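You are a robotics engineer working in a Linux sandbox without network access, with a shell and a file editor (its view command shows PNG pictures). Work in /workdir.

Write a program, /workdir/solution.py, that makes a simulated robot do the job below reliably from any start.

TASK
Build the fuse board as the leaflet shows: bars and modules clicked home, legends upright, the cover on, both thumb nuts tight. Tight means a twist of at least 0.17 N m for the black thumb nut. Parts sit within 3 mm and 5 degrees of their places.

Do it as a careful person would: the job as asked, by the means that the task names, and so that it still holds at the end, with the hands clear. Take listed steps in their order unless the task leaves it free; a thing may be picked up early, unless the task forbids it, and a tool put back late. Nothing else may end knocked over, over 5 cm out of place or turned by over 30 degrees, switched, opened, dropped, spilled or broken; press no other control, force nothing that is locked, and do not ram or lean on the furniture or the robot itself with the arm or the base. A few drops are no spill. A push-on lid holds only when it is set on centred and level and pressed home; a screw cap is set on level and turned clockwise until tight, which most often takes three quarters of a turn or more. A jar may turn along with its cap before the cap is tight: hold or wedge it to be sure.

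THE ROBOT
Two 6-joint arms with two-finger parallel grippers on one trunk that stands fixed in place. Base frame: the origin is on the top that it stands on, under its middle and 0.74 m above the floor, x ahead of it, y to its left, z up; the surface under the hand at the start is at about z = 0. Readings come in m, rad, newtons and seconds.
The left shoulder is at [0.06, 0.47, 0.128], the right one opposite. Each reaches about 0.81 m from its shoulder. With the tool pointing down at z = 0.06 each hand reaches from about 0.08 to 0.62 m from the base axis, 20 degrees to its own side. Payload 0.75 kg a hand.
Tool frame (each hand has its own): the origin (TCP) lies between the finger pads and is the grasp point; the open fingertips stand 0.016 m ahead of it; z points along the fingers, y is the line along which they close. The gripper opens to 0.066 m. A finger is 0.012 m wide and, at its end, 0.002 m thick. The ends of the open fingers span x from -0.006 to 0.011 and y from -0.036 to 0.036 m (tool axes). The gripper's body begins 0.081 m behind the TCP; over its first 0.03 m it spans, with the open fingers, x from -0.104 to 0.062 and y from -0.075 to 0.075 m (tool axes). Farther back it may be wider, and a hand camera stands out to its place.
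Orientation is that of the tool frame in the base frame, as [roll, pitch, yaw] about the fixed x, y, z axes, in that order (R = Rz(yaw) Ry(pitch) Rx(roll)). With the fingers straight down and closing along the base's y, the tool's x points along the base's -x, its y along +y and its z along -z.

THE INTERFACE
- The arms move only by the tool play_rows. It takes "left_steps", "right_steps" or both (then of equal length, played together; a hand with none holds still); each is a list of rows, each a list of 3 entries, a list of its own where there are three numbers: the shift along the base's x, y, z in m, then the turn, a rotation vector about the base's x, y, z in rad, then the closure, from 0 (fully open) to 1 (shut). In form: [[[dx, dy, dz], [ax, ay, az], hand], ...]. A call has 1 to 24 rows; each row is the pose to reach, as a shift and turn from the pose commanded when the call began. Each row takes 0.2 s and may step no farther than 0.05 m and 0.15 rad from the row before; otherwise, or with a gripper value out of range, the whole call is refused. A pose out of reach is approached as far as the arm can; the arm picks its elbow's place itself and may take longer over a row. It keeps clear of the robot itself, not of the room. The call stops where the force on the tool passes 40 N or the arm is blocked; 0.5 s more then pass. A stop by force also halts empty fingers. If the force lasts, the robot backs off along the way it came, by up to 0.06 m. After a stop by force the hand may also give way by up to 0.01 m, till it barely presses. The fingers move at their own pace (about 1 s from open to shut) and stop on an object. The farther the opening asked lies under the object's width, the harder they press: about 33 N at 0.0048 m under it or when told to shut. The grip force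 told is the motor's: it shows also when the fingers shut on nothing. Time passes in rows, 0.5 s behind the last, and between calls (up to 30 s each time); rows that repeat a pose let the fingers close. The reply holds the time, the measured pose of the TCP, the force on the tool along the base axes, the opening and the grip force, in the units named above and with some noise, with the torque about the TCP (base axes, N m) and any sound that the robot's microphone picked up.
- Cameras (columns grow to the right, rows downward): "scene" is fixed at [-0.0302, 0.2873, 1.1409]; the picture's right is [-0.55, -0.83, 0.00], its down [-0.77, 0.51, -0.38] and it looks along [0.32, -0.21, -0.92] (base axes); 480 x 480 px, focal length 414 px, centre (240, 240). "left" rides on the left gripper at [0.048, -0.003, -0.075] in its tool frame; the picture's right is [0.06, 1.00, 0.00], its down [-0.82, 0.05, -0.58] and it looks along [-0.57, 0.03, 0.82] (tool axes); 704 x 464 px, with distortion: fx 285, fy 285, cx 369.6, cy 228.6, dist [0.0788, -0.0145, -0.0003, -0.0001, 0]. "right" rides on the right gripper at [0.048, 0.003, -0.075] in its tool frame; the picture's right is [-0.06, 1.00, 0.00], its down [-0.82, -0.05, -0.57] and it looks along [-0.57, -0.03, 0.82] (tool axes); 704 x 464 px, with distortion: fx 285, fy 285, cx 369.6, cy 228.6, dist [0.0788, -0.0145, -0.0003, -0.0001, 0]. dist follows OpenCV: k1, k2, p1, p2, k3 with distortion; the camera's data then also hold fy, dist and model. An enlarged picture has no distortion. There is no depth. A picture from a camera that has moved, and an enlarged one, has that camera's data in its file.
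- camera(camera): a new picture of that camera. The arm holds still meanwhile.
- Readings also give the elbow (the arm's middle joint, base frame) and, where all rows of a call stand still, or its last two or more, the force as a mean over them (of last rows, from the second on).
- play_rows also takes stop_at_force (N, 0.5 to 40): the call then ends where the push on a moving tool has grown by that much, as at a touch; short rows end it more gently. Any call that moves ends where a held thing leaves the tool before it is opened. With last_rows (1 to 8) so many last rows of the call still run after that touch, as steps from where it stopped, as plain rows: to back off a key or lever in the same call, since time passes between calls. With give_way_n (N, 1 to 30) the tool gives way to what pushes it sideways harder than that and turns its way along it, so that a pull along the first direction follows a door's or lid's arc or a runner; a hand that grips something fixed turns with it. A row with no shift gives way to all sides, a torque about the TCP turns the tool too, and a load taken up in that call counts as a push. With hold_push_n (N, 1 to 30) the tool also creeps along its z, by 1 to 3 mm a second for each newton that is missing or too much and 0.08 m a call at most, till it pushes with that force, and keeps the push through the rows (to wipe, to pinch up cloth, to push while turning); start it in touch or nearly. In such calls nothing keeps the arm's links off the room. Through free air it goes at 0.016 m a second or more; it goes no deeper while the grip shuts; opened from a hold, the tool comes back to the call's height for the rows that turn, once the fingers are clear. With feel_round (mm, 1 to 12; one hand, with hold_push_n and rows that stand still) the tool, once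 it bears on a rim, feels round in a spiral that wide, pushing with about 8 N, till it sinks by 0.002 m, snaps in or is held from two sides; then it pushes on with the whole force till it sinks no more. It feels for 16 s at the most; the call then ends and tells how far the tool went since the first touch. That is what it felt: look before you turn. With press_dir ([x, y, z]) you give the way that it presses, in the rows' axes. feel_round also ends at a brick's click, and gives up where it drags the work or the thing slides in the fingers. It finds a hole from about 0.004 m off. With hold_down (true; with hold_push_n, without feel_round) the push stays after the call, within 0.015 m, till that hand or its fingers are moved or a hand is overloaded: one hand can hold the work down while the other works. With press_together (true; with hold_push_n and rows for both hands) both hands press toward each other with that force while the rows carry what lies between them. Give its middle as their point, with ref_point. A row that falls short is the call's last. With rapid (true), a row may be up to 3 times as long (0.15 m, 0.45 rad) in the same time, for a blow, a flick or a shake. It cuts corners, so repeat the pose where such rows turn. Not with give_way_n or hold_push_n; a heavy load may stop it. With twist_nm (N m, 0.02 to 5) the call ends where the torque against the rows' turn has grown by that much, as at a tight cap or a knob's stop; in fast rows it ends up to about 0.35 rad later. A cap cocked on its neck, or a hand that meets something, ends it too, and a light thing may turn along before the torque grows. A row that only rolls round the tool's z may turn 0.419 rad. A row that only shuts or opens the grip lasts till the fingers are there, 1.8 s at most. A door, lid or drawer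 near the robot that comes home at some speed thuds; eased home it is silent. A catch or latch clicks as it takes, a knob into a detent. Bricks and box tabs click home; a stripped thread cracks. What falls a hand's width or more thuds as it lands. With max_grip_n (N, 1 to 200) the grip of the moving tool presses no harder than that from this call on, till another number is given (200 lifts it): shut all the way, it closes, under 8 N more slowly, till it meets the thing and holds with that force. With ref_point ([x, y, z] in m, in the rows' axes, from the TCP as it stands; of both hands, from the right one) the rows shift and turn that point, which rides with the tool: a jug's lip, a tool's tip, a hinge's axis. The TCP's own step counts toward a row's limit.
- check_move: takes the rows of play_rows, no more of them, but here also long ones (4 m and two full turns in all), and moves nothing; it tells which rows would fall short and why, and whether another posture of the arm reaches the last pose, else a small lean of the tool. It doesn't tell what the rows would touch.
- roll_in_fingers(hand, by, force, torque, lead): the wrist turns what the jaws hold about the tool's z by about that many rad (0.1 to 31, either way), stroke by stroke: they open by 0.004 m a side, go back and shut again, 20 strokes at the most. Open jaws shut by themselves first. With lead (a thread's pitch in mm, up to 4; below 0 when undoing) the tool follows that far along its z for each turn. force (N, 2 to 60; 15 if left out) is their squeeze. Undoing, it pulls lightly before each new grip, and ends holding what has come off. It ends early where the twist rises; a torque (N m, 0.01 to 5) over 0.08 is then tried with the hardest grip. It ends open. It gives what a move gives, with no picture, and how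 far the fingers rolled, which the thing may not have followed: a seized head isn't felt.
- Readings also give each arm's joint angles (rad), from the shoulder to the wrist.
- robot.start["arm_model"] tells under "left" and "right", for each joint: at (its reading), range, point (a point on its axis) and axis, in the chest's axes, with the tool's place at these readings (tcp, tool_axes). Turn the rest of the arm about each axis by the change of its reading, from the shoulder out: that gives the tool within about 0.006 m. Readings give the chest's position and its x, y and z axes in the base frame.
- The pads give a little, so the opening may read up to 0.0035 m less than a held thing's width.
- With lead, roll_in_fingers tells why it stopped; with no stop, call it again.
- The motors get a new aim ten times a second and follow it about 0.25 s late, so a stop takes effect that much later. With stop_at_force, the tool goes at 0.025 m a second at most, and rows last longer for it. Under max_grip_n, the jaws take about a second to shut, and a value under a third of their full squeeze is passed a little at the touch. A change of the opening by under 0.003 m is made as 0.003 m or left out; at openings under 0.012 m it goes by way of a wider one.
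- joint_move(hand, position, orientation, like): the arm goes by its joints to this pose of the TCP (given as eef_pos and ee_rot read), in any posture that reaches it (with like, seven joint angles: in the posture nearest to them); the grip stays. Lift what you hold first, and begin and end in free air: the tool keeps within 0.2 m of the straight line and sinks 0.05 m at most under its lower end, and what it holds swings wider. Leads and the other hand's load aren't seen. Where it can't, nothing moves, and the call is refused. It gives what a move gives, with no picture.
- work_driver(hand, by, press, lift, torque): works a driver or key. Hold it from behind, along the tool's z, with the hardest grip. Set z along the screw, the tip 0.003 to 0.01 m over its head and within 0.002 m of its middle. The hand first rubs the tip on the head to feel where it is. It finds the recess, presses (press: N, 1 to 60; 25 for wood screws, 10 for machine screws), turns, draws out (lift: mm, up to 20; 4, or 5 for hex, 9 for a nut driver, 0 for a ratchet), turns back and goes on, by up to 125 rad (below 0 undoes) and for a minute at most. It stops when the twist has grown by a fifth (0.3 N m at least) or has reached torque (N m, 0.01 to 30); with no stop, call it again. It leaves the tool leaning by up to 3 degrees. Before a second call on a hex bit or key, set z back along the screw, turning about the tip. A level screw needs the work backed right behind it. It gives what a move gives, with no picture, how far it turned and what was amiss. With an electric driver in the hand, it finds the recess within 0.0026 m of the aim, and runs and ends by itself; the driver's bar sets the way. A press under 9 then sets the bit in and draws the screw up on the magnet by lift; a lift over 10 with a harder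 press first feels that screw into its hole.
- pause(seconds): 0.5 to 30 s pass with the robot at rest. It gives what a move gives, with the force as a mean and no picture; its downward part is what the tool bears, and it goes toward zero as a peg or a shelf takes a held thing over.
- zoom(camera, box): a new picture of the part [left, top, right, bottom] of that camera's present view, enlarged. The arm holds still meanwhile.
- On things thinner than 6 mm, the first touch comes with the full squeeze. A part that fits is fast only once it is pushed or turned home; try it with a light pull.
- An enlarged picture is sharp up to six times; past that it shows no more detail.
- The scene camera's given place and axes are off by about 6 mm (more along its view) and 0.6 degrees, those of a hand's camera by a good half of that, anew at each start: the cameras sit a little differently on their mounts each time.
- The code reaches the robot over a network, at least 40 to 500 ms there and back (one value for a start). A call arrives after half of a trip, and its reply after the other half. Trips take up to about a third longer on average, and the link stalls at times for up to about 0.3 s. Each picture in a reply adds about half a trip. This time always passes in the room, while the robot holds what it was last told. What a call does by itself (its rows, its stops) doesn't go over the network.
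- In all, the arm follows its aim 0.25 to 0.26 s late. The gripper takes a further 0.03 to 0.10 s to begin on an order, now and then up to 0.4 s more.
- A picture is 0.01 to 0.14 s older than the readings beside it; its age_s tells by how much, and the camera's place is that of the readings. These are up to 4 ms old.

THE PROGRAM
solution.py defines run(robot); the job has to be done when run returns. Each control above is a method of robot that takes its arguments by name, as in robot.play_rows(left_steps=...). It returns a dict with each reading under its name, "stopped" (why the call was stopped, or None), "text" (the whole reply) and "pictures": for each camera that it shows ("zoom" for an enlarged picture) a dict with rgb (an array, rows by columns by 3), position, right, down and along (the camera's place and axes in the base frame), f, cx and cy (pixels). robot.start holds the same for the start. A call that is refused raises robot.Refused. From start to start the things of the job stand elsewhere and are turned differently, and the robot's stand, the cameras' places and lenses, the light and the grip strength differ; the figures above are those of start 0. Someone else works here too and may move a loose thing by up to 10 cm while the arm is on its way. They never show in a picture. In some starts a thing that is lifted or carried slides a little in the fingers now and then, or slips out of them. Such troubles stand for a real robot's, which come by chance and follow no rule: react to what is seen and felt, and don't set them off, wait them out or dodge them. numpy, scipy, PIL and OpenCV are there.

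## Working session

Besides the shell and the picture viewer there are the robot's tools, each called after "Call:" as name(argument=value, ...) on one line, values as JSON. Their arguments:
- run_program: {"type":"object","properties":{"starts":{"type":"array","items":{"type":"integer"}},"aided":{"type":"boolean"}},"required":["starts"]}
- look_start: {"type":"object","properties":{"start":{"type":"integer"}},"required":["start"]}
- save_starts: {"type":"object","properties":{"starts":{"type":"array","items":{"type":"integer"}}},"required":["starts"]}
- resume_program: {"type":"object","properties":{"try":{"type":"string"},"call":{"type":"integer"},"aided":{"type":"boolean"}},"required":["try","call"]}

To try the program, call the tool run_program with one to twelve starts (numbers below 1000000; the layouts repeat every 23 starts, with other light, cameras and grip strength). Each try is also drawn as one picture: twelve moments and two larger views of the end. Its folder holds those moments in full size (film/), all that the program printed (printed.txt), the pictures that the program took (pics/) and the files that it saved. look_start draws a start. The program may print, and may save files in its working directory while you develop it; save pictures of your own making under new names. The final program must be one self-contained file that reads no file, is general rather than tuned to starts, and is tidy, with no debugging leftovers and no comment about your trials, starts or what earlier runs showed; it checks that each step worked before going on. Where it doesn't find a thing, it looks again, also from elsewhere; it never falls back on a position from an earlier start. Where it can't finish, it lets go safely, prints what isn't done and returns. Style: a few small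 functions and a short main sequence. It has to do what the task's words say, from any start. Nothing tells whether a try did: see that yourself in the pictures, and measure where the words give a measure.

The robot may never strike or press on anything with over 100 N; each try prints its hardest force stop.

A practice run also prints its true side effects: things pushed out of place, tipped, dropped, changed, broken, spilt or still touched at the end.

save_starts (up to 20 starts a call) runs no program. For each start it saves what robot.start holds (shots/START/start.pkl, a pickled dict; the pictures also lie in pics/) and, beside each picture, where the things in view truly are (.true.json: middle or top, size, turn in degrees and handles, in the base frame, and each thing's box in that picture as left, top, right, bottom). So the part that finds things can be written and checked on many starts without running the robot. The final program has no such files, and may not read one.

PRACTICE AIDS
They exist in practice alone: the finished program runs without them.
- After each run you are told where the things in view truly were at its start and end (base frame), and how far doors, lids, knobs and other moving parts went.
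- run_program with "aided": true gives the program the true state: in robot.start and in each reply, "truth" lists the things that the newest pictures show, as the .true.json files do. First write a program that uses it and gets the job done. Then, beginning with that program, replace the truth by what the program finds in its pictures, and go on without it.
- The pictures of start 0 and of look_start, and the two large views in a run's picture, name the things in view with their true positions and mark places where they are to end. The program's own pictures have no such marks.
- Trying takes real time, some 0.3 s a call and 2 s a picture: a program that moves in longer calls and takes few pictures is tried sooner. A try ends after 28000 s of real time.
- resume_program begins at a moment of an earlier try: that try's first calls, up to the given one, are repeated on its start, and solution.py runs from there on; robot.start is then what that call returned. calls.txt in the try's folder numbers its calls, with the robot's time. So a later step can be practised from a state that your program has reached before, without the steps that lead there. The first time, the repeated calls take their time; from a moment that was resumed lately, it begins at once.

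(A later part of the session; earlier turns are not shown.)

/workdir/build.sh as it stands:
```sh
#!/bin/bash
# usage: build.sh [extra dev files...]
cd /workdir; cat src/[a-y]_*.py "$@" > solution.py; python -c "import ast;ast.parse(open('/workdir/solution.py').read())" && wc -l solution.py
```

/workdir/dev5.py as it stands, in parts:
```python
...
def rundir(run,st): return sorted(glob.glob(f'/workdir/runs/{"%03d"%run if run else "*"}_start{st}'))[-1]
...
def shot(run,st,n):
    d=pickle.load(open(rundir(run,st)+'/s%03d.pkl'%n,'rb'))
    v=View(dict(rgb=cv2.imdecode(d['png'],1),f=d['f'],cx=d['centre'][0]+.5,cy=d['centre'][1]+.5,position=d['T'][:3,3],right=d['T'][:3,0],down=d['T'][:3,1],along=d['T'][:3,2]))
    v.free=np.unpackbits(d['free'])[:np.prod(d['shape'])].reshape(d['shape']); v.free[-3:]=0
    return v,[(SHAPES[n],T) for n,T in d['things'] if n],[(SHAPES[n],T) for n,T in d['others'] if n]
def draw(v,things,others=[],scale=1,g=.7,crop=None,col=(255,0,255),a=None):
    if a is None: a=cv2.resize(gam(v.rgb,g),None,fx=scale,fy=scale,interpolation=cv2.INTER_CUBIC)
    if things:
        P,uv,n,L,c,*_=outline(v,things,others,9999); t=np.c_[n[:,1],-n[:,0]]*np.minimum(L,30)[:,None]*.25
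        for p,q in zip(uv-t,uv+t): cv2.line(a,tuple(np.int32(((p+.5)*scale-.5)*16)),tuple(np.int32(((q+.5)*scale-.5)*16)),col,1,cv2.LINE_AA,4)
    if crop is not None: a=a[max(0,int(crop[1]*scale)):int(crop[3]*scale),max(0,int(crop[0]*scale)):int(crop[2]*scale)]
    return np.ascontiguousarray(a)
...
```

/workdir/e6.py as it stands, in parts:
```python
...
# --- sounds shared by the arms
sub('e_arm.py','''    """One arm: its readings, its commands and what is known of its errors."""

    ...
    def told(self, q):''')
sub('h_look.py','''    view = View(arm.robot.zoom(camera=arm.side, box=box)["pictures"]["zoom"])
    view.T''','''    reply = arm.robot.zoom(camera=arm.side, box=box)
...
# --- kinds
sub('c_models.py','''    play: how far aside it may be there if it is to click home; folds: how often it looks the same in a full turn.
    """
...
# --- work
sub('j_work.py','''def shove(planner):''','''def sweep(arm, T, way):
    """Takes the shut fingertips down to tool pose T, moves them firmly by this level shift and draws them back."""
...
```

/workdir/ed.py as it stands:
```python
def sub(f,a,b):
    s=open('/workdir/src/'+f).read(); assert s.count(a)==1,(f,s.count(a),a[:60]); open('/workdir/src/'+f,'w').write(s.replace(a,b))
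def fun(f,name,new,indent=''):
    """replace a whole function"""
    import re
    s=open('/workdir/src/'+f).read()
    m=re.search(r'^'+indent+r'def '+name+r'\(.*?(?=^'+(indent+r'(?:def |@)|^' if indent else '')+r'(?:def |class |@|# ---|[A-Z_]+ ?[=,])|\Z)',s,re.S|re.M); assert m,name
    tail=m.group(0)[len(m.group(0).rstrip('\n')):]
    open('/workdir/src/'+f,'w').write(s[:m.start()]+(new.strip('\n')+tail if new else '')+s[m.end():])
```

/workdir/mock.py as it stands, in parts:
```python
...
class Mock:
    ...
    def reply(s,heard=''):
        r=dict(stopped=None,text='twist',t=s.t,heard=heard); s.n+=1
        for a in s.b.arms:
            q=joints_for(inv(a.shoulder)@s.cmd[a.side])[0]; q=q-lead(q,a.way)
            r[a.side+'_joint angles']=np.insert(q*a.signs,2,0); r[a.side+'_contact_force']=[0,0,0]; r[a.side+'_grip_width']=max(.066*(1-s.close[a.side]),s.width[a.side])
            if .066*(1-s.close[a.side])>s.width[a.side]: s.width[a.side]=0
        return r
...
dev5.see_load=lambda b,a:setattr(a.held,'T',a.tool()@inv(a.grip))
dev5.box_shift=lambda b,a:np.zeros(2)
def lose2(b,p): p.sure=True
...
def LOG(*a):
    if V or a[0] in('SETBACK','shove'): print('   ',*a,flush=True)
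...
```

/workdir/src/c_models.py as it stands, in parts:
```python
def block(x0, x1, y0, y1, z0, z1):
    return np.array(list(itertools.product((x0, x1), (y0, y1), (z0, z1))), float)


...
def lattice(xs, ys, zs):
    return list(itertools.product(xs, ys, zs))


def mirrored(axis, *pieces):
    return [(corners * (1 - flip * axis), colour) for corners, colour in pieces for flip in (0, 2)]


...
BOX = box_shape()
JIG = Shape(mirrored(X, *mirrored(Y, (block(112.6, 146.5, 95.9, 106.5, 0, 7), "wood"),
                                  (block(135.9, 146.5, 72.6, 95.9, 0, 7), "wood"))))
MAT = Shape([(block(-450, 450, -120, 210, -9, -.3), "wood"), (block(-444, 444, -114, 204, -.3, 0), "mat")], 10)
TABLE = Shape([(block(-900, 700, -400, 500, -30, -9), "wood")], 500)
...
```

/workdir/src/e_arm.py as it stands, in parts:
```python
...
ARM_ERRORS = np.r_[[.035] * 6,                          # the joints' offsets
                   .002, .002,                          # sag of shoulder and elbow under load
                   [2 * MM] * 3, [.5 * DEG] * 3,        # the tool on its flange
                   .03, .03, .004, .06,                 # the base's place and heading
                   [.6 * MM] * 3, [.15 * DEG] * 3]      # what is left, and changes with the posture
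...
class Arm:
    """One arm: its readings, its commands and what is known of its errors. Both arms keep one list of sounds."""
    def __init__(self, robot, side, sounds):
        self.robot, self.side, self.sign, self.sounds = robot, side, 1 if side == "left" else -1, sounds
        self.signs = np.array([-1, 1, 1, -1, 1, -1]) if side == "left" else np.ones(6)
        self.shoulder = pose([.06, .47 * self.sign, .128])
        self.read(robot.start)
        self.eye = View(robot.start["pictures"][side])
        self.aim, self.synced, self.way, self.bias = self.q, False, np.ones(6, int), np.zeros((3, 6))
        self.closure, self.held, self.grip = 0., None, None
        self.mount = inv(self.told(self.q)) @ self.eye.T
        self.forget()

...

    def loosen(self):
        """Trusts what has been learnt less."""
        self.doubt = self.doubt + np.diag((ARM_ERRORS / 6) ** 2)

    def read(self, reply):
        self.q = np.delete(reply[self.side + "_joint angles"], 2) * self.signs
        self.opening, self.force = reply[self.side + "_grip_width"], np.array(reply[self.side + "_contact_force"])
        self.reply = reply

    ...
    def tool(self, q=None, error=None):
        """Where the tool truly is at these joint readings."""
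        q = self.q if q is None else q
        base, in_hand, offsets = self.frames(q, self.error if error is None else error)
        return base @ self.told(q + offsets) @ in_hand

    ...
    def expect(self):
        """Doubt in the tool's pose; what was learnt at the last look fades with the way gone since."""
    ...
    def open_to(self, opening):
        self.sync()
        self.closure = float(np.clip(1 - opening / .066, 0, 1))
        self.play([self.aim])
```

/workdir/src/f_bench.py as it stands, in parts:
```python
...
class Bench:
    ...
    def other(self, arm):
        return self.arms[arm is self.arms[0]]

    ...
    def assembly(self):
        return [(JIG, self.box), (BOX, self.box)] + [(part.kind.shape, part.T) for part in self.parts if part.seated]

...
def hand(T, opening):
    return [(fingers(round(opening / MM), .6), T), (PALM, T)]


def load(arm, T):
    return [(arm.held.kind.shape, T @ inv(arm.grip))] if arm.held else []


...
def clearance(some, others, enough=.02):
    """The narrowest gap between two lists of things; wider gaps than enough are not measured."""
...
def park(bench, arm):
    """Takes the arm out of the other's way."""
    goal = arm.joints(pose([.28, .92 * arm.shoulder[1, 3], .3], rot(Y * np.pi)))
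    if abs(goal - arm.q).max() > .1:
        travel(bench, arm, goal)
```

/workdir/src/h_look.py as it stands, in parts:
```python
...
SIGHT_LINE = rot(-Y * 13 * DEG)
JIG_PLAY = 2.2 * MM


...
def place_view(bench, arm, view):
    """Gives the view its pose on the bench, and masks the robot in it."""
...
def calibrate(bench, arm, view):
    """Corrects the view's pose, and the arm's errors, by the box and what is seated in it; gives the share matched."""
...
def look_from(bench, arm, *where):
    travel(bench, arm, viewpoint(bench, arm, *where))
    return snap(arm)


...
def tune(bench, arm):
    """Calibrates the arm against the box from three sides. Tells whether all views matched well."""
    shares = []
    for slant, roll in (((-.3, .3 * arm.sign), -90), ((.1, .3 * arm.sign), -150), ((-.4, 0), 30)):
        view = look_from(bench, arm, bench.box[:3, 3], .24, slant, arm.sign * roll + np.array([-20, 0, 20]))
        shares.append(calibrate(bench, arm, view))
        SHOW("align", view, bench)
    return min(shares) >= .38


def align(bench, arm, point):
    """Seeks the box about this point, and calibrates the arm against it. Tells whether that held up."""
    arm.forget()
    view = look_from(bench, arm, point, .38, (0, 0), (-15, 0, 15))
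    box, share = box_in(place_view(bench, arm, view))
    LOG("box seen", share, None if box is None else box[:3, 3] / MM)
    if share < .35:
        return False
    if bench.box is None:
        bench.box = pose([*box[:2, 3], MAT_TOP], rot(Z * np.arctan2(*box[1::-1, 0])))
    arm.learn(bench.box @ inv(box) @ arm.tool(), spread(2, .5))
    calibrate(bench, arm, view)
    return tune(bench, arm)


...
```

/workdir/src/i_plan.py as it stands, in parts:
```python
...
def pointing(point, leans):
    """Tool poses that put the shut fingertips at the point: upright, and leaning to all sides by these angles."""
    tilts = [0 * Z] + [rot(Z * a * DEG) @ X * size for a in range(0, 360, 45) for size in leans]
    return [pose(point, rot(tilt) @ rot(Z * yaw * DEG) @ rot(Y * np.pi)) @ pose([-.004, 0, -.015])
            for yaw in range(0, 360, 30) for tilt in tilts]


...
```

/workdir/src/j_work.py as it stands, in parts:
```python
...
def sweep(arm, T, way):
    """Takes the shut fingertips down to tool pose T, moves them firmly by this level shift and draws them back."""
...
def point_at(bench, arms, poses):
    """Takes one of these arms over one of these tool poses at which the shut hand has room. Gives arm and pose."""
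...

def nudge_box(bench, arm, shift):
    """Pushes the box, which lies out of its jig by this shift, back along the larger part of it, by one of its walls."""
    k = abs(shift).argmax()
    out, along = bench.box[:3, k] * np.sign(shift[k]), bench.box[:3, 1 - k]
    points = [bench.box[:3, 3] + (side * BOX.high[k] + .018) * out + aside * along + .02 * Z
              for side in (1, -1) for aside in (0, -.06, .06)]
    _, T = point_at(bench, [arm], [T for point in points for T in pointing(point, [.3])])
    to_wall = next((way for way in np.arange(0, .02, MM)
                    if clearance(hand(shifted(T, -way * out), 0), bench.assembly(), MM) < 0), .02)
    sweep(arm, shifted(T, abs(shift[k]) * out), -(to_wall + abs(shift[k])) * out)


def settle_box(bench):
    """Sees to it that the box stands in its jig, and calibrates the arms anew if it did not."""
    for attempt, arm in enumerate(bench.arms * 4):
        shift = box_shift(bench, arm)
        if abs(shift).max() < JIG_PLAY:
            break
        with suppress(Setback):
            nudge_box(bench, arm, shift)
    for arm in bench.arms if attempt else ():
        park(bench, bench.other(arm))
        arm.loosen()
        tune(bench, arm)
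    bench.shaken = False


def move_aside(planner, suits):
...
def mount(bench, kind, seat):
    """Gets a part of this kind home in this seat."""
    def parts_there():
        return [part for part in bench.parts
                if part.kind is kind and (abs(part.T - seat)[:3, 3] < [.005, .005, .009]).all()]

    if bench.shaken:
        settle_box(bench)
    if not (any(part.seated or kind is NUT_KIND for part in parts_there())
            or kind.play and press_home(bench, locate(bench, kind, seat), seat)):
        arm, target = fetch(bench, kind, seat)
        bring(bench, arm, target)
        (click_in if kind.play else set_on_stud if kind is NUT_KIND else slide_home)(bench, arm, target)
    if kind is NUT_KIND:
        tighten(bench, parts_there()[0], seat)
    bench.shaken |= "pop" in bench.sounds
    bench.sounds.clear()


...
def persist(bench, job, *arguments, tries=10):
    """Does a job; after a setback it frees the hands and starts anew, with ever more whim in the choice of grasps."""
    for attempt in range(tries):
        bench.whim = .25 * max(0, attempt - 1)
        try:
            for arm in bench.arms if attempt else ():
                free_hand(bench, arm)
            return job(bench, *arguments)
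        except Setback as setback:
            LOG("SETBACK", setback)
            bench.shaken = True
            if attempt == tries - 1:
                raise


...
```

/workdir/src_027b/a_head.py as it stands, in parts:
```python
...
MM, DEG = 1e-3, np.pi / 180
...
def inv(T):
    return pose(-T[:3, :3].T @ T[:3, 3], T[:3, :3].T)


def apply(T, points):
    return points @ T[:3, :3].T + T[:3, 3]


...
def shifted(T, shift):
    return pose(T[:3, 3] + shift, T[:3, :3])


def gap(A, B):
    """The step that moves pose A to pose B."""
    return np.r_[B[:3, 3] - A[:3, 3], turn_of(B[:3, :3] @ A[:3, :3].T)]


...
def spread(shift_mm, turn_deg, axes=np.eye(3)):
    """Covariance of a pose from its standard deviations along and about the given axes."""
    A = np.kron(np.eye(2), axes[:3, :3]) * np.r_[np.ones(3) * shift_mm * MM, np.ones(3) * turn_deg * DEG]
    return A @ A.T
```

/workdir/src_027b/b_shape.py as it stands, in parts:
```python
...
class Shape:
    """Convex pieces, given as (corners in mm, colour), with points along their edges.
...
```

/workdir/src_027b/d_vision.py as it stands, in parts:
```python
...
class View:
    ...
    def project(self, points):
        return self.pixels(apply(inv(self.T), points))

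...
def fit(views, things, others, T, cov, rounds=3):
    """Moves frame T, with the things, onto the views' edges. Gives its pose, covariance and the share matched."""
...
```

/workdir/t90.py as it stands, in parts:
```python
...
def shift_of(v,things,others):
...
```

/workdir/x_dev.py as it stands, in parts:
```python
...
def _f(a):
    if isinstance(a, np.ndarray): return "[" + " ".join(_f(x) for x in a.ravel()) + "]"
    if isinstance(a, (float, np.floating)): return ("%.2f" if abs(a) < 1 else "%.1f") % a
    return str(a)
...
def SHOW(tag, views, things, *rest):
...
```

```bash
cd /workdir; grep -v "joints allow\|force \[\| part \| load " runs/028_start81/log.txt | cut -c1-170 | head -75
```

```text
    0 c0 restored /workdir/runs/027_start81/st08.pkl
    0 c0 ===== 8 white trip switch 1659
 1104 c2 #1 box 0.59 0.45 [0.17 -4.5 -4.7 -4.6 -0.00 2.2 -4.9 2.1] [-0.46 -0.40 -1.9 0.41 -1.1 -0.20]
 1116 c7 shoved [1.0 5.2 -1.0 1.7 1.0 0.14] [-11.6 18.5 11.9]
 1128 c13 #2 box 0.60 0.44 [1.6 -1.9 -0.87 -2.0 1.6 1.5 -0.89 1.4] [0.19 -0.98 0.05 -0.13 0.21 -0.02]
 1136 c15 cal left 0.41 [-10.7 -2.3 -4.5 0.05 -2.8 -1.5]
 1136 c15 #3 align
 1140 c16 cal left 0.44 [-1.7 -1.5 3.4 -0.26 -0.26 -0.39]
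 1140 c16 #4 align
 1148 c18 cal left 0.40 [-0.26 1.1 -1.3 -0.37 -0.57 0.02]
 1148 c18 #5 align
 1157 c20 cal right 0.46 [-5.7 1.2 -4.5 0.08 -2.2 -0.84]
 1157 c20 #6 align
 1161 c21 cal right 0.45 [-0.34 0.76 2.7 0.19 -0.29 0.50]
 1161 c21 #7 align
 1168 c23 cal right 0.41 [-1.1 0.59 -1.7 -0.07 -0.72 -0.11]
 1168 c23 #8 align
 1168 c23 left [-11.7 -241.0 -31.0]
 1168 c23 pick white trip switch right 0.00 [0.00 0.00 60.0] [-1.0 0.00 -0.00] 0.05
 1175 c24 cal right 0.47 [1.8 1.7 1.6 0.47 -0.00 -0.39]
 1180 c26 cal right 0.47 [2.8 -0.22 -0.36 -0.11 0.15 -0.44]
 1183 c27 at grasp [0.06 -0.77 1.3 0.06 0.19 0.08]
 1185 c28 width 44.6 45.0
 1187 c29 set down [258.2 -144.0 26.7] 0.00
 1189 c30 cal right 0.28 [1.0 -0.46 1.1 0.05 -0.16 -0.08]
 1193 c32 down [1.2 -0.45 -1.5 -0.01 -0.06 0.07]
 1198 c35 pick white trip switch right 30.0 [0.00 0.00 60.0] [-0.87 0.00 -0.50] 0.05
 1200 c36 cal right 0.22 [-0.56 -1.2 0.58 -0.37 0.05 0.07]
 1200 c36 SETBACK the hand has no room at the white trip switch
 1210 c40 #13 box 0.63 0.43 [0.98 -2.8 -2.4 -2.8 0.91 2.0 -2.5 2.0] [5.6 1.3 -4.3 -0.48 -0.47 0.05]
 1222 c45 shoved [-13.2 -2.4 -0.27 0.70 1.1 -2.1] [-16.3 14.1 7.8]
 1234 c50 #14 box 0.53 0.44 [1.8 -3.0 -1.1 -3.1 1.8 1.1 -1.1 1.1] [5.6 -3.3 -3.4 -0.37 -0.50 -1.6]
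 1246 c55 shoved [-8.8 3.0 -0.59 -0.43 0.82 1.8] [-9.0 -11.9 3.8]
 1259 c60 #15 box 0.65 0.45 [0.31 -1.2 -2.4 -1.3 0.26 2.7 -2.5 2.7] [0.14 -1.4 -2.8 0.35 -0.23 0.23]
 1269 c65 shoved [0.44 0.33 -0.31 -0.05 -0.08 -0.15] [3.1 -5.8 -1.4]
 1281 c70 #16 box 0.71 0.42 [0.46 -0.08 -0.72 -0.11 0.44 1.6 -0.73 1.6] [-0.81 0.67 -3.5 -0.31 0.08 0.24]
 1289 c72 cal left 0.40 [4.7 0.96 -3.7 -0.06 1.2 -0.15]
 1289 c72 #17 align
 1293 c73 cal left 0.44 [0.87 0.41 0.13 0.25 0.31 0.09]
 1293 c73 #18 align
 1300 c75 cal left 0.39 [0.37 0.24 0.06 -0.15 0.25 -0.07]
 1300 c75 #19 align
 1310 c77 cal right 0.47 [5.8 -1.6 0.41 -0.28 1.0 -1.1]
 1310 c77 #20 align
 1313 c78 cal right 0.46 [0.35 -0.35 1.5 -0.04 0.43 0.09]
 1313 c78 #21 align
 1320 c80 cal right 0.38 [-0.13 0.45 -0.33 -0.05 -0.06 -0.02]
 1320 c80 #22 align
 1320 c80 left [-21.6 -248.0 -40.1]
 1320 c80 pick white trip switch right 0.00 [0.00 0.00 60.0] [-1.0 0.00 -0.00] 0.06
 1326 c81 cal right 0.46 [-2.8 -0.78 0.46 -0.21 0.20 0.05]
 1332 c83 cal right 0.38 [-0.83 -0.68 -0.75 -0.07 0.12 0.05]
 1335 c84 at grasp [-1.4 -0.39 0.83 -0.02 -0.00 -0.14]
 1337 c85 width 44.6 45.0
 1339 c86 set down [310.2 -144.0 26.7] 0.00
 1345 c89 down [0.66 -0.32 -0.28 0.07 -0.07 -0.15]
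 1350 c92 pick white trip switch right 30.0 [0.00 0.00 60.0] [-0.87 0.00 -0.50] 0.06
 1353 c93 cal right 0.41 [-0.17 0.06 0.93 0.36 -0.06 -0.27]
 1358 c95 cal right 0.40 [-0.04 -1.2 0.46 -0.26 0.04 0.05]
 1362 c97 at grasp [-1.1 -0.55 -0.41 -0.04 0.03 0.06]
 1364 c98 width 44.6 45.0
 1366 c99 set down [472.0 -12.0 9.0] 60.0
 1374 c101 cal right 0.33 [1.3 0.41 -0.58 0.51 0.09 0.39]
 1378 c103 down [-0.87 0.75 -1.4 0.09 -0.09 0.02]
 1390 c108 cal right 0.45 [-0.79 -1.4 -1.5 -0.10 -0.32 0.06]
 1392 c109 cal right 0.43 [-0.39 -0.53 0.43 0.08 -0.36 -0.05]
 1395 c110 cal right 0.44 [0.38 -0.14 0.21 0.23 -0.03 -0.14]
 1395 c110 => white trip switch [470.9 -13.2 7.8] [0.01 -0.01 1.00] 0.59 1797.3 0.84
 1395 c110 #32 search
 1395 c110 pick white trip switch right 20.0 [7.0 0.00 57.5] [-0.34 0.00 -0.94] 0.06
 1410 c113 cal right 0.39 [1.0 -0.22 -0.00 0.25 0.03 -0.11]
 1414 c115 cal right 0.34 [0.17 -0.44 -0.83 -0.07 0.26 -0.25]
 1417 c116 at grasp [1.1 0.06 0.71 0.15 -0.17 -0.02]
 1419 c117 width 44.6 45.0
 1424 c119 cal right 0.45 [-0.36 0.04 0.31 0.03 -0.39 0.01]
```

```bash
cd /workdir; export OMP_NUM_THREADS=1; cat > t92.py <<'E'
exec(open('t90.py').read().split('for f in sorted')[0])
run,st=int(sys.argv[1]),int(sys.argv[2]); ims=[]
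for l in open(rundir(run,st)+'/log.txt'):
    w=l.split()
    if w[3:4]==['box']:
        n=int(w[2][1:]); v,th,ot=shot(run,st,n); a,b,d,g,B=shift_of(v,th,ot)
        print(n,'%.2f %.2f'%(a,b),d[:,:2].ravel().round(1),'z',d[:,2].round(1))
        c=v.project(apply(B,block(-150,150,-110,110,0,0)*MM)); ims.append(cv2.resize(draw(v,[],crop=(*c.min(0),*c.max(0)),scale=2),(720,520)))
cv2.imwrite('v/a.png',np.vstack([np.hstack(ims[:2]),np.hstack(ims[2:4])])[...,::-1])
E
python t92.py 28 81
```

```text
1 0.59 0.45 [ 0.2 -4.5 -4.7 -4.6 -0.   2.2 -4.9  2.1] z [11.2  7.3  4.6  0.6]
2 0.60 0.44 [ 1.6 -1.9 -0.9 -2.   1.6  1.5 -0.9  1.4] z [7.3 1.3 6.8 0.8]
13 0.63 0.44 [ 1.  -2.8 -2.4 -2.8  0.9  2.  -2.5  2. ] z [ 5.5  4.   1.5 -0. ]
14 0.53 0.43 [ 1.8 -3.1 -1.1 -3.1  1.8  1.1 -1.2  1.1] z [ 4.  -0.2  4.8  0.5]
15 0.65 0.45 [ 0.3 -1.2 -2.4 -1.3  0.3  2.7 -2.5  2.7] z [ 0.9  5.1 -1.7  2.4]
16 0.71 0.42 [ 0.5 -0.1 -0.7 -0.1  0.4  1.6 -0.7  1.6] z [ 1.4  4.7 -0.4  2.8]
42 0.70 0.47 [ 0.3 -0.8 -1.9 -0.9  0.3  2.4 -1.9  2.3] z [1.4 1.9 1.6 2.1]
43 0.68 0.46 [ 0.3  0.1 -0.6  0.1  0.3  1.4 -0.6  1.4] z [1.  2.8 0.2 2.1]
```

View /workdir/v/a.png

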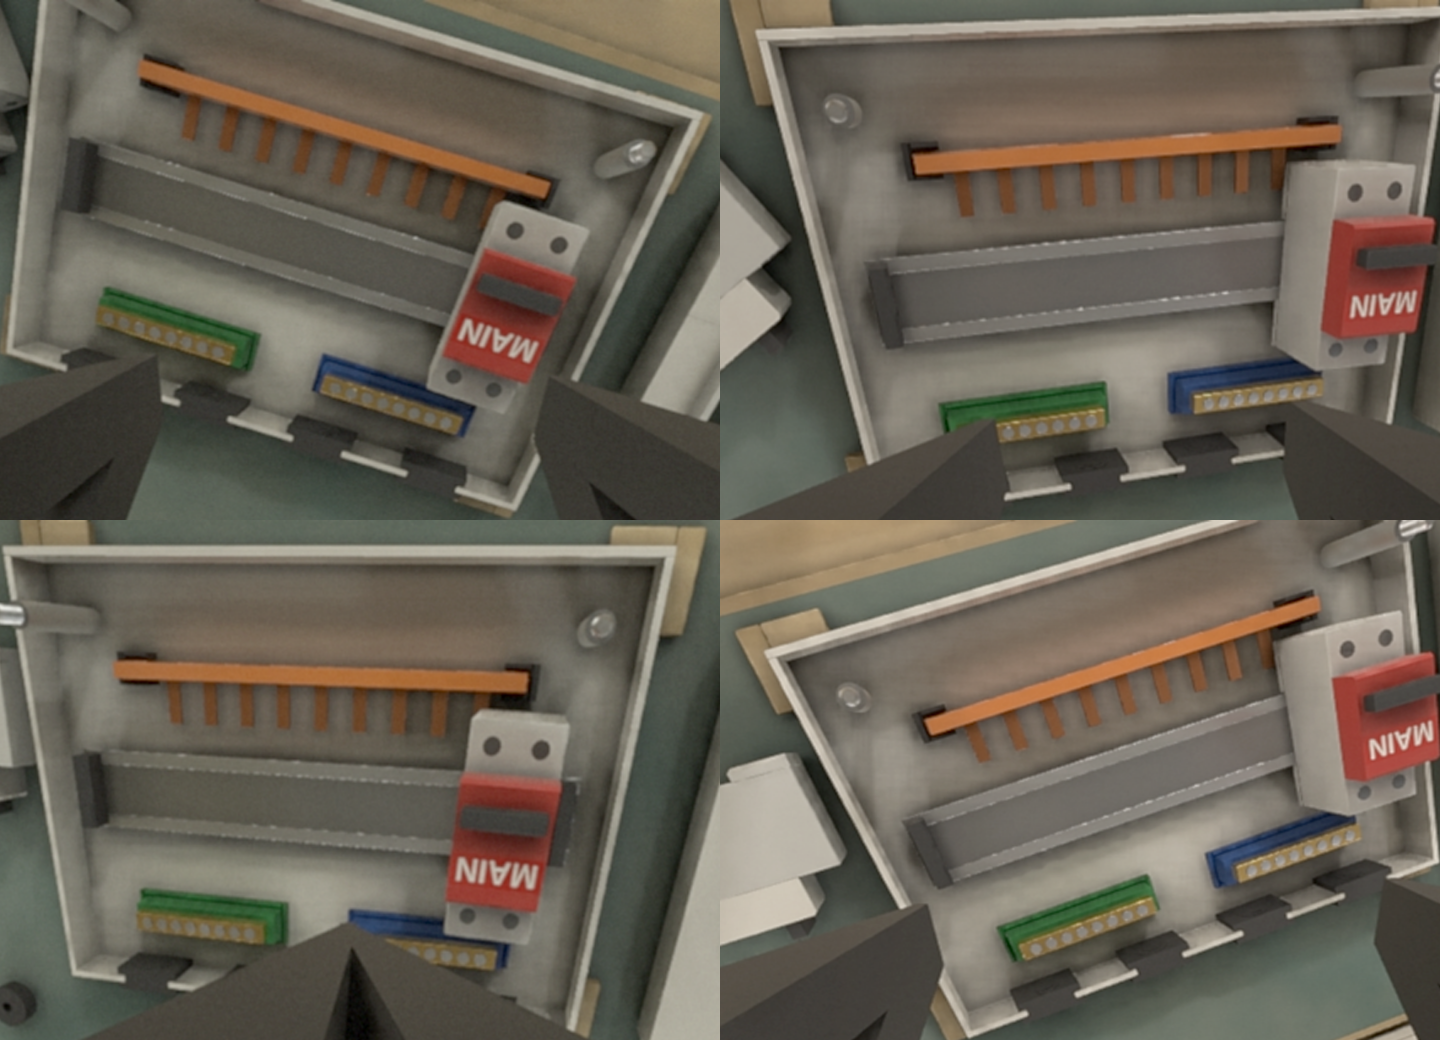

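```bash
cd /workdir; cat > e7.py <<'E'
from ed import *
sub('c_models.py','''JIG = Shape(mirrored(X, *mirrored(Y, (block(112.6, 146.5, 95.9, 106.5, 0, 7), "wood"),
                                  (block(135.9, 146.5, 72.6, 95.9, 0, 7), "wood"))))
''','''BOX_CORNERS = np.array(lattice((-135, 135), (-95, 95), [0])) * MM
JIG = Shape(mirrored(X, *mirrored(Y, (block(112.6, 146.5, 96.5, 106.5, 0, 7), "wood"),
                                  (block(136.5, 146.5, 72.6, 96.5, 0, 7), "wood"))))
''')
sub('h_look.py','''JIG_PLAY = 2.2 * MM
''','')
fun('h_look.py','box_shift','''
def box_shifts(bench, arm):
    """How far the box's corners are from their places in the jig, along the box's axes."""
    park(bench, bench.other(arm))
    arm.open_to(.066)
    view = place_view(bench, arm, look_from(bench, arm, bench.box[:3, 3] + .03 * X, .32, (0, 0), (-15, 0, 15)))
    things, count, T = bench.things(), len(bench.assembly()), arm.tool()
    jig = fit([view], things[:1], things[1:], T, arm.expect())[0] @ inv(T) @ bench.box
    seen = [(shape, jig @ inv(bench.box) @ T) for shape, T in things]
    box, _, share = fit([view], seen[1:count], seen[:1] + seen[count:], jig, spread([6, 6, 3], 2))
    SHOW("box", view, bench, share, (apply(inv(jig) @ box, BOX_CORNERS) - BOX_CORNERS).T / MM, gap(bench.box, jig) / U)
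    return (apply(inv(jig) @ box, BOX_CORNERS) - BOX_CORNERS) * (share > .3)
''')
fun('h_look.py','tune','')
sub('h_look.py','''    return tune(bench, arm)
''','''    for slant, roll in (((-.3, .3 * arm.sign), -90), ((.1, .3 * arm.sign), -150), ((-.4, 0), 30)):
        view = look_from(bench, arm, bench.box[:3, 3], .24, slant, arm.sign * roll + np.array([-20, 0, 20]))
        if calibrate(bench, arm, view) < .38:
            return False
        SHOW("align", view, bench)
    return True
''')
sub('e_arm.py','''    def loosen(self):
        """Trusts what has been learnt less."""
        self.doubt = self.doubt + np.diag((ARM_ERRORS / 6) ** 2)
''','''    def loosen(self):
        """Allows for the box having moved within its jig: the base's place and heading are a little less sure."""
        self.doubt = self.doubt + np.diag(np.r_[np.zeros(14), 2 * MM, 2 * MM, 0, .3 * DEG, np.zeros(6)] ** 2)
''')
fun('j_work.py','nudge_box','''
def nudge_box(bench, arm, shifts):
    """Pushes the box by a wall, so that the corner which rides on the jig comes back in."""
    sides = np.sign(BOX_CORNERS[:, :2])
    outward = shifts[:, :2] * sides
    corner, k = divmod((outward + shifts[:, 2:] / 2).argmax(), 2)
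    out, along = (bench.box[:3, axis] * sides[corner, axis] for axis in (k, 1 - k))
    points = [bench.box[:3, 3] + (wall * BOX.high[k] + .018) * out + .045 * along + .02 * Z for wall in (1, -1)]
    _, T = point_at(bench, [arm], [T for point in points for T in pointing(point, [.3])])
    to_wall = next((way for way in np.arange(0, .02, MM)
                    if clearance(hand(shifted(T, -way * out), 0), bench.assembly(), MM) < 0), .02)
    LOG("nudge", arm.side, out, along, to_wall / MM, outward[corner, k] / MM)
    sweep(arm, shifted(T, outward[corner, k] * out), -(to_wall + outward[corner, k]) * out)
''')
fun('j_work.py','settle_box','''
def settle_box(bench):
    """Sees to it that the box stands down in its jig, going by what the arms had learnt before it was shaken."""
    for arm in bench.arms:
        arm.error, arm.doubt = arm.trusted
    for arm in bench.arms * 4:
        shifts = box_shifts(bench, arm)
        if (abs(shifts) < .004).all():
            break
        with suppress(Setback):
            nudge_box(bench, arm, shifts)
    for arm in bench.arms:
        arm.loosen()
    bench.shaken = False
''')
sub('j_work.py','''    if bench.shaken:
        settle_box(bench)
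''','''    if bench.shaken:
        settle_box(bench)
    for arm in bench.arms:
        arm.trusted = arm.error, arm.doubt
''')
sub('e_arm.py','''        self.closure, self.held, self.grip = 0., None, None
''','''        self.closure, self.held, self.grip, self.trusted = 0., None, None, None
''')
sub('j_work.py','''            LOG("SETBACK", setback)
            bench.shaken = True
''','''            LOG("SETBACK", setback)
            bench.shaken |= job is mount
''')
E
python e7.py; cat >> x_dev.py <<'E'
_listen = Arm.listen
def listen(self, reply):
    _listen(self, reply)
    if "zoom" in reply.get("pictures", {}) and reply.get("truth") and __import__("sys")._getframe(3).f_code.co_name == "box_shifts":
        LOG("TRUE", "; ".join("%s %s" % (t["name"].split()[-1], _f(np.array(t.get("middle") or t.get("top")) * 1e3)) for t in reply["truth"] if abs(np.array(t.get("middle") or t.get("top"))[:2] - [.305, .04]).max() < .14 and any(w in t["name"] for w in ("grommet", "box", "busbar", "main"))))
Arm.listen = listen
E
python - <<'E'
import json,glob
d=json.load(open(glob.glob('/workdir/shots/0/pics/*scene*.true.json')[0])); print(type(d)); 
L=d if isinstance(d,list) else list(d.values())[0]
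print(L[0]); print([t['name'] for t in L])
E
sed -i 's/dev5.box_shift=lambda b,a:np.zeros(2)/dev5.box_shifts=lambda b,a:np.zeros((4,3))/' mock.py
cat > x_todo.py <<'E'
TODO, SHAKEN = range(8, 9), True
_restore = restore
def restore(robot):
    bench, step = _restore(robot)
    d = pickle.load(open("/workdir/runs/027_start81/st07.pkl", "rb"))
    for arm, a in zip(bench.arms, d["arms"]): arm.trusted = a["error"], a["doubt"]
    settle_box(bench)
    for arm in bench.arms: box_shifts(bench, arm)
    raise SystemError
E
./build.sh x_dev.py x_main1.py x_todo.py
```

```text
<class 'dict'>
2228 solution.py
Traceback (most recent call last):
  File "<stdin>", line 4, in <module>
TypeError: 'float' object is not subscriptable
```

```bash
cd /workdir; python - <<'E'
import json,glob
d=json.load(open(glob.glob('/workdir/shots/0/pics/*scene*.true.json')[0])); print(d.keys())
L=[v for v in d.values() if isinstance(v,list) and v and isinstance(v[0],dict)][0]
print(L[0]); print(sorted(set(t['name'] for t in L)))
E
```

```text
dict_keys(['time_s', 'things'])
{'name': 'slide-in grommet', 'centre': [0.5, 0.437, 0.021], 'size': [0.034, 0.012, 0.025], 'yaw': 35.0, 'tilt': 0, 'foot_top_z': [0.009, 0.034], 'box': [83, 267, 98, 277]}
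['black breaker', 'blue breaker', 'blue neutral bar', 'fuse board cover', 'green earth bar', 'orange busbar', 'purple breaker', 'red main switch', 'slide-in grommet', 'white trip switch', 'yellow breaker']
```

```bash
cd /workdir; sed -i 's/t.get("middle") or t.get("top")/t.get("centre", [0,0,0])/g' x_dev.py; sed -i 's/"%s %s" % (t\["name"\].split()\[-1\], /"%s %s %s" % (t["name"].split()[-1], t.get("tilt"), /' x_dev.py; ./build.sh x_dev.py x_main1.py x_todo.py
```

```text
2228 solution.py
```

Call:
resume_program(try="027_start81", call=563, aided=true)

```text
start 81: the program ran to its end; ended at 1332 s after 108 calls; force stops 0; side effects: none; picture: runs/029_start81/film.png
truly, at the start (base frame, m): slide-in grommet middle [0.484, 0.505, 0.006], turned -170.0 degrees; slide-in grommet middle [0.475, 0.424, 0.021], turned 123.0 degrees; slide-in grommet middle [0.523, 0.289, 0.019], turned -148.0 degrees; slide-in grommet middle [0.489, 0.233, 0.021], turned -66.0 degrees; orange busbar middle [0.442, -0.231, 0.021], turned -89.0 degrees; fuse board cover middle [0.305, 0.345, 0.033], turned -90.0 degrees; blue neutral bar middle [0.44, -0.011, 0.016], turned -72.0 degrees; green earth bar middle [0.471, 0.057, 0.016], turned -7.0 degrees; red main switch middle [0.153, -0.155, 0.023], turned 180.0 degrees; white trip switch middle [0.293, -0.147, 0.027], turned 54.0 degrees; black breaker middle [0.37, -0.318, 0.047], turned -90.0 degrees; purple breaker middle [0.245, -0.22, 0.047], turned -90.0 degrees; purple breaker middle [0.37, -0.367, 0.047], turned -90.0 degrees; yellow breaker middle [0.245, -0.318, 0.047], turned -90.0 degrees; blue breaker middle [0.37, -0.269, 0.047], turned -90.0 degrees; blue breaker middle [0.245,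 -0.367, 0.047], turned -90.0 degrees
truly, at the end (base frame, m): slide-in grommet middle [0.397, 0.073, 0.031], turned -89.0 degrees; slide-in grommet middle [0.395, 0.132, 0.032], turned 91.0 degrees; slide-in grommet middle [0.398, 0.013, 0.029], turned 91.0 degrees; slide-in grommet middle [0.399, -0.047, 0.028], turned -89.0 degrees; orange busbar middle [0.262, 0.04, 0.029], turned -89.0 degrees; fuse board cover middle [0.305, 0.344, 0.033], turned -90.0 degrees; blue neutral bar middle [0.364, 0.1, 0.03], turned 91.0 degrees; green earth bar middle [0.366, -0.016, 0.027], turned -89.0 degrees; red main switch middle [0.302, 0.129, 0.064], turned -90.0 degrees; white trip switch middle [0.294, -0.148, 0.027], turned 60.0 degrees; black breaker middle [0.37, -0.319, 0.047], turned -90.0 degrees; purple breaker middle [0.245, -0.221, 0.047], turned -90.0 degrees; purple breaker middle [0.37, -0.368, 0.047], turned -90.0 degrees; yellow breaker middle [0.245, -0.319, 0.047], turned -90.0 degrees; blue breaker middle [0.37, -0.27, 0.047], turned -90.0 degrees; blue breaker middle [0.245, -0.368, 0.047], turned -90.0 degrees
SystemError
 298
```

```bash
cd /workdir; grep -v "joints allow\|force \[\| part \| load " runs/029_start81/log.txt | cut -c1-290 | head -40
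```

```text
    0 c0 restored /workdir/runs/027_start81/st08.pkl
 1106 c3 TRUE grommet 2 [396.0 74.0 31.0]; grommet 2 [395.0 134.0 32.0]; grommet 2 [397.0 14.0 29.0]; grommet 2 [399.0 -46.0 28.0]; busbar 2 [261.0 40.0 29.0]; switch 2 [302.0 130.0 64.0]
 1106 c3 #1 box 0.43 [-0.62 -4.8 -0.82 -5.0 -4.9 -4.9 1.0 0.99 9.1 8.0 0.62 -0.48] [0.19 -0.40 0.02 -0.05 -0.02 -0.02]
 1110 c4 nudge left [-1.00 -0.00 -0.00] [-0.00 1.00 -0.00] 9.0 4.9
 1117 c8 shoved [-8.8 0.29 -1.2 1.5 1.2 -0.93] [-14.1 18.2 10.9]
 1132 c15 TRUE grommet 2 [396.0 73.0 31.0]; grommet 2 [395.0 133.0 32.0]; grommet 2 [398.0 14.0 29.0]; grommet 2 [399.0 -46.0 28.0]; busbar 2 [261.0 40.0 29.0]; switch 2 [302.0 130.0 64.0]
 1132 c15 #2 box 0.43 [-0.03 -4.5 -0.22 -4.7 -4.3 -4.4 2.0 2.0 7.0 7.2 -0.61 -0.45] [-0.66 -1.4 -0.61 -0.14 0.10 0.01]
 1136 c16 nudge right [-0.00 1.00 -0.00] [1.00 0.00 0.00] 6.0 4.5
 1143 c20 shoved [-3.4 4.2 1.4 0.55 -0.33 1.0] [5.6 11.4 -1.8]
 1157 c26 TRUE grommet 2 [396.0 73.0 31.0]; grommet 2 [395.0 133.0 32.0]; grommet 2 [398.0 14.0 29.0]; grommet 2 [399.0 -46.0 28.0]; busbar 2 [261.0 40.0 29.0]; switch 2 [302.0 130.0 64.0]
 1157 c26 #3 box 0.45 [-0.20 -4.7 -0.41 -4.9 -4.9 -5.0 1.5 1.4 9.3 8.4 0.80 -0.10] [-0.01 -0.93 -0.55 -0.07 -0.03 -0.08]
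 1162 c27 nudge left [-1.00 -0.00 -0.00] [-0.00 1.00 -0.00] 9.0 4.9
 1170 c31 shoved [-7.8 0.37 -1.1 1.3 0.81 -0.55] [-13.6 17.9 10.4]
 1184 c37 TRUE grommet 2 [396.0 73.0 31.0]; grommet 2 [395.0 133.0 32.0]; grommet 2 [398.0 13.0 29.0]; grommet 2 [399.0 -47.0 28.0]; busbar 2 [262.0 40.0 29.0]; switch 2 [302.0 129.0 64.0]
 1184 c37 #4 box 0.42 [0.41 -3.9 0.22 -4.1 -4.2 -4.2 1.9 1.8 8.1 7.1 -0.06 -1.0] [0.35 -0.73 -0.00 -0.10 -0.05 -0.01]
 1188 c38 nudge right [-1.00 -0.00 -0.00] [-0.00 1.00 -0.00] 9.0 4.2
 1195 c42 shoved [-7.6 2.8 1.1 0.04 0.15 1.6] [-6.7 -10.4 2.7]
 1212 c49 TRUE grommet 2 [396.0 73.0 31.0]; grommet 2 [395.0 133.0 32.0]; grommet 2 [398.0 13.0 29.0]; grommet 2 [399.0 -47.0 28.0]; busbar 2 [262.0 40.0 29.0]; switch 2 [302.0 129.0 64.0]
 1212 c49 #5 box 0.43 [-0.67 -4.6 -0.88 -4.8 -4.3 -4.3 1.2 1.2 8.7 7.8 -0.36 -1.2] [-0.56 -0.40 -0.20 -0.03 0.04 -0.23]
 1216 c50 nudge left [-1.00 -0.00 -0.00] [-0.00 1.00 -0.00] 9.0 4.3
 1224 c54 shoved [-7.6 -0.23 -0.18 1.3 0.84 -0.78] [-12.6 16.7 7.8]
 1238 c60 TRUE grommet 2 [397.0 73.0 31.0]; grommet 2 [395.0 133.0 32.0]; grommet 2 [398.0 13.0 29.0]; grommet 2 [399.0 -47.0 28.0]; busbar 2 [262.0 39.0 29.0]; switch 2 [302.0 129.0 64.0]
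 1238 c60 #6 box 0.43 [0.91 -3.7 0.70 -3.9 -4.7 -4.7 1.9 1.8 7.9 7.0 -0.32 -1.2] [-0.20 -0.81 -0.06 -0.10 0.03 -0.03]
 1242 c61 nudge right [-1.00 -0.00 -0.00] [-0.00 1.00 -0.00] 9.0 4.7
 1249 c65 shoved [-7.9 2.8 0.60 0.01 0.56 1.6] [-7.4 -12.3 3.8]
 1265 c72 TRUE grommet 2 [397.0 73.0 31.0]; grommet 2 [395.0 133.0 32.0]; grommet 2 [398.0 13.0 29.0]; grommet 2 [399.0 -47.0 28.0]; busbar 2 [262.0 40.0 29.0]; switch 2 [302.0 129.0 64.0]
 1265 c72 #7 box 0.44 [0.38 -3.7 0.20 -3.9 -4.5 -4.5 1.3 1.3 9.2 8.4 1.4 0.56] [1.4 -0.64 -0.13 -0.04 -0.20 0.00]
 1270 c73 nudge left [-1.00 -0.00 -0.00] [-0.00 1.00 -0.00] 9.0 4.5
 1278 c77 shoved [-8.0 -0.28 -1.3 1.4 0.86 -0.95] [-13.1 17.3 8.1]
 1292 c83 TRUE grommet 2 [397.0 73.0 31.0]; grommet 2 [395.0 132.0 32.0]; grommet 2 [398.0 13.0 29.0]; grommet 2 [399.0 -47.0 28.0]; busbar 2 [262.0 39.0 29.0]; switch 2 [302.0 129.0 64.0]
 1292 c83 #8 box 0.43 [0.33 -4.1 0.13 -4.3 -4.1 -4.2 2.1 2.1 8.6 7.9 0.32 -0.39] [0.19 -0.85 -0.22 -0.10 0.00 -0.12]
 1296 c84 nudge right [-1.00 -0.00 -0.00] [-0.00 1.00 -0.00] 9.0 4.1
 1304 c88 shoved [-7.2 2.9 1.5 0.28 0.32 1.5] [-5.4 -6.6 4.5]
 1320 c95 TRUE grommet 2 [397.0 73.0 31.0]; grommet 2 [395.0 132.0 32.0]; grommet 2 [398.0 13.0 29.0]; grommet 2 [399.0 -47.0 28.0]; busbar 2 [262.0 40.0 29.0]; switch 2 [302.0 129.0 64.0]
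 1320 c95 #9 box 0.45 [-0.41 -4.5 -0.58 -4.7 -4.3 -4.3 1.5 1.4 8.9 7.9 1.1 0.10] [-0.15 -2.6 -0.15 -0.01 -0.03 -0.17]
 1331 c98 TRUE grommet 2 [397.0 73.0 31.0]; grommet 2 [395.0 132.0 32.0]; grommet 2 [398.0 13.0 29.0]; grommet 2 [399.0 -47.0 28.0]; busbar 2 [262.0 40.0 29.0]; switch 2 [302.0 129.0 64.0]
 1331 c98 #10 box 0.41 [0.07 -4.0 -0.12 -4.2 -5.9 -6.0 -0.18 -0.23 8.8 7.9 0.31 -0.51] [2.5 -0.95 0.03 -0.02 -0.06 -0.02]
 1331 c98 Traceback (most recent call last):
  File "solution.py", line 2195, in run
    bench, step0 = restore(robot); DEV['bench'] = bench
```

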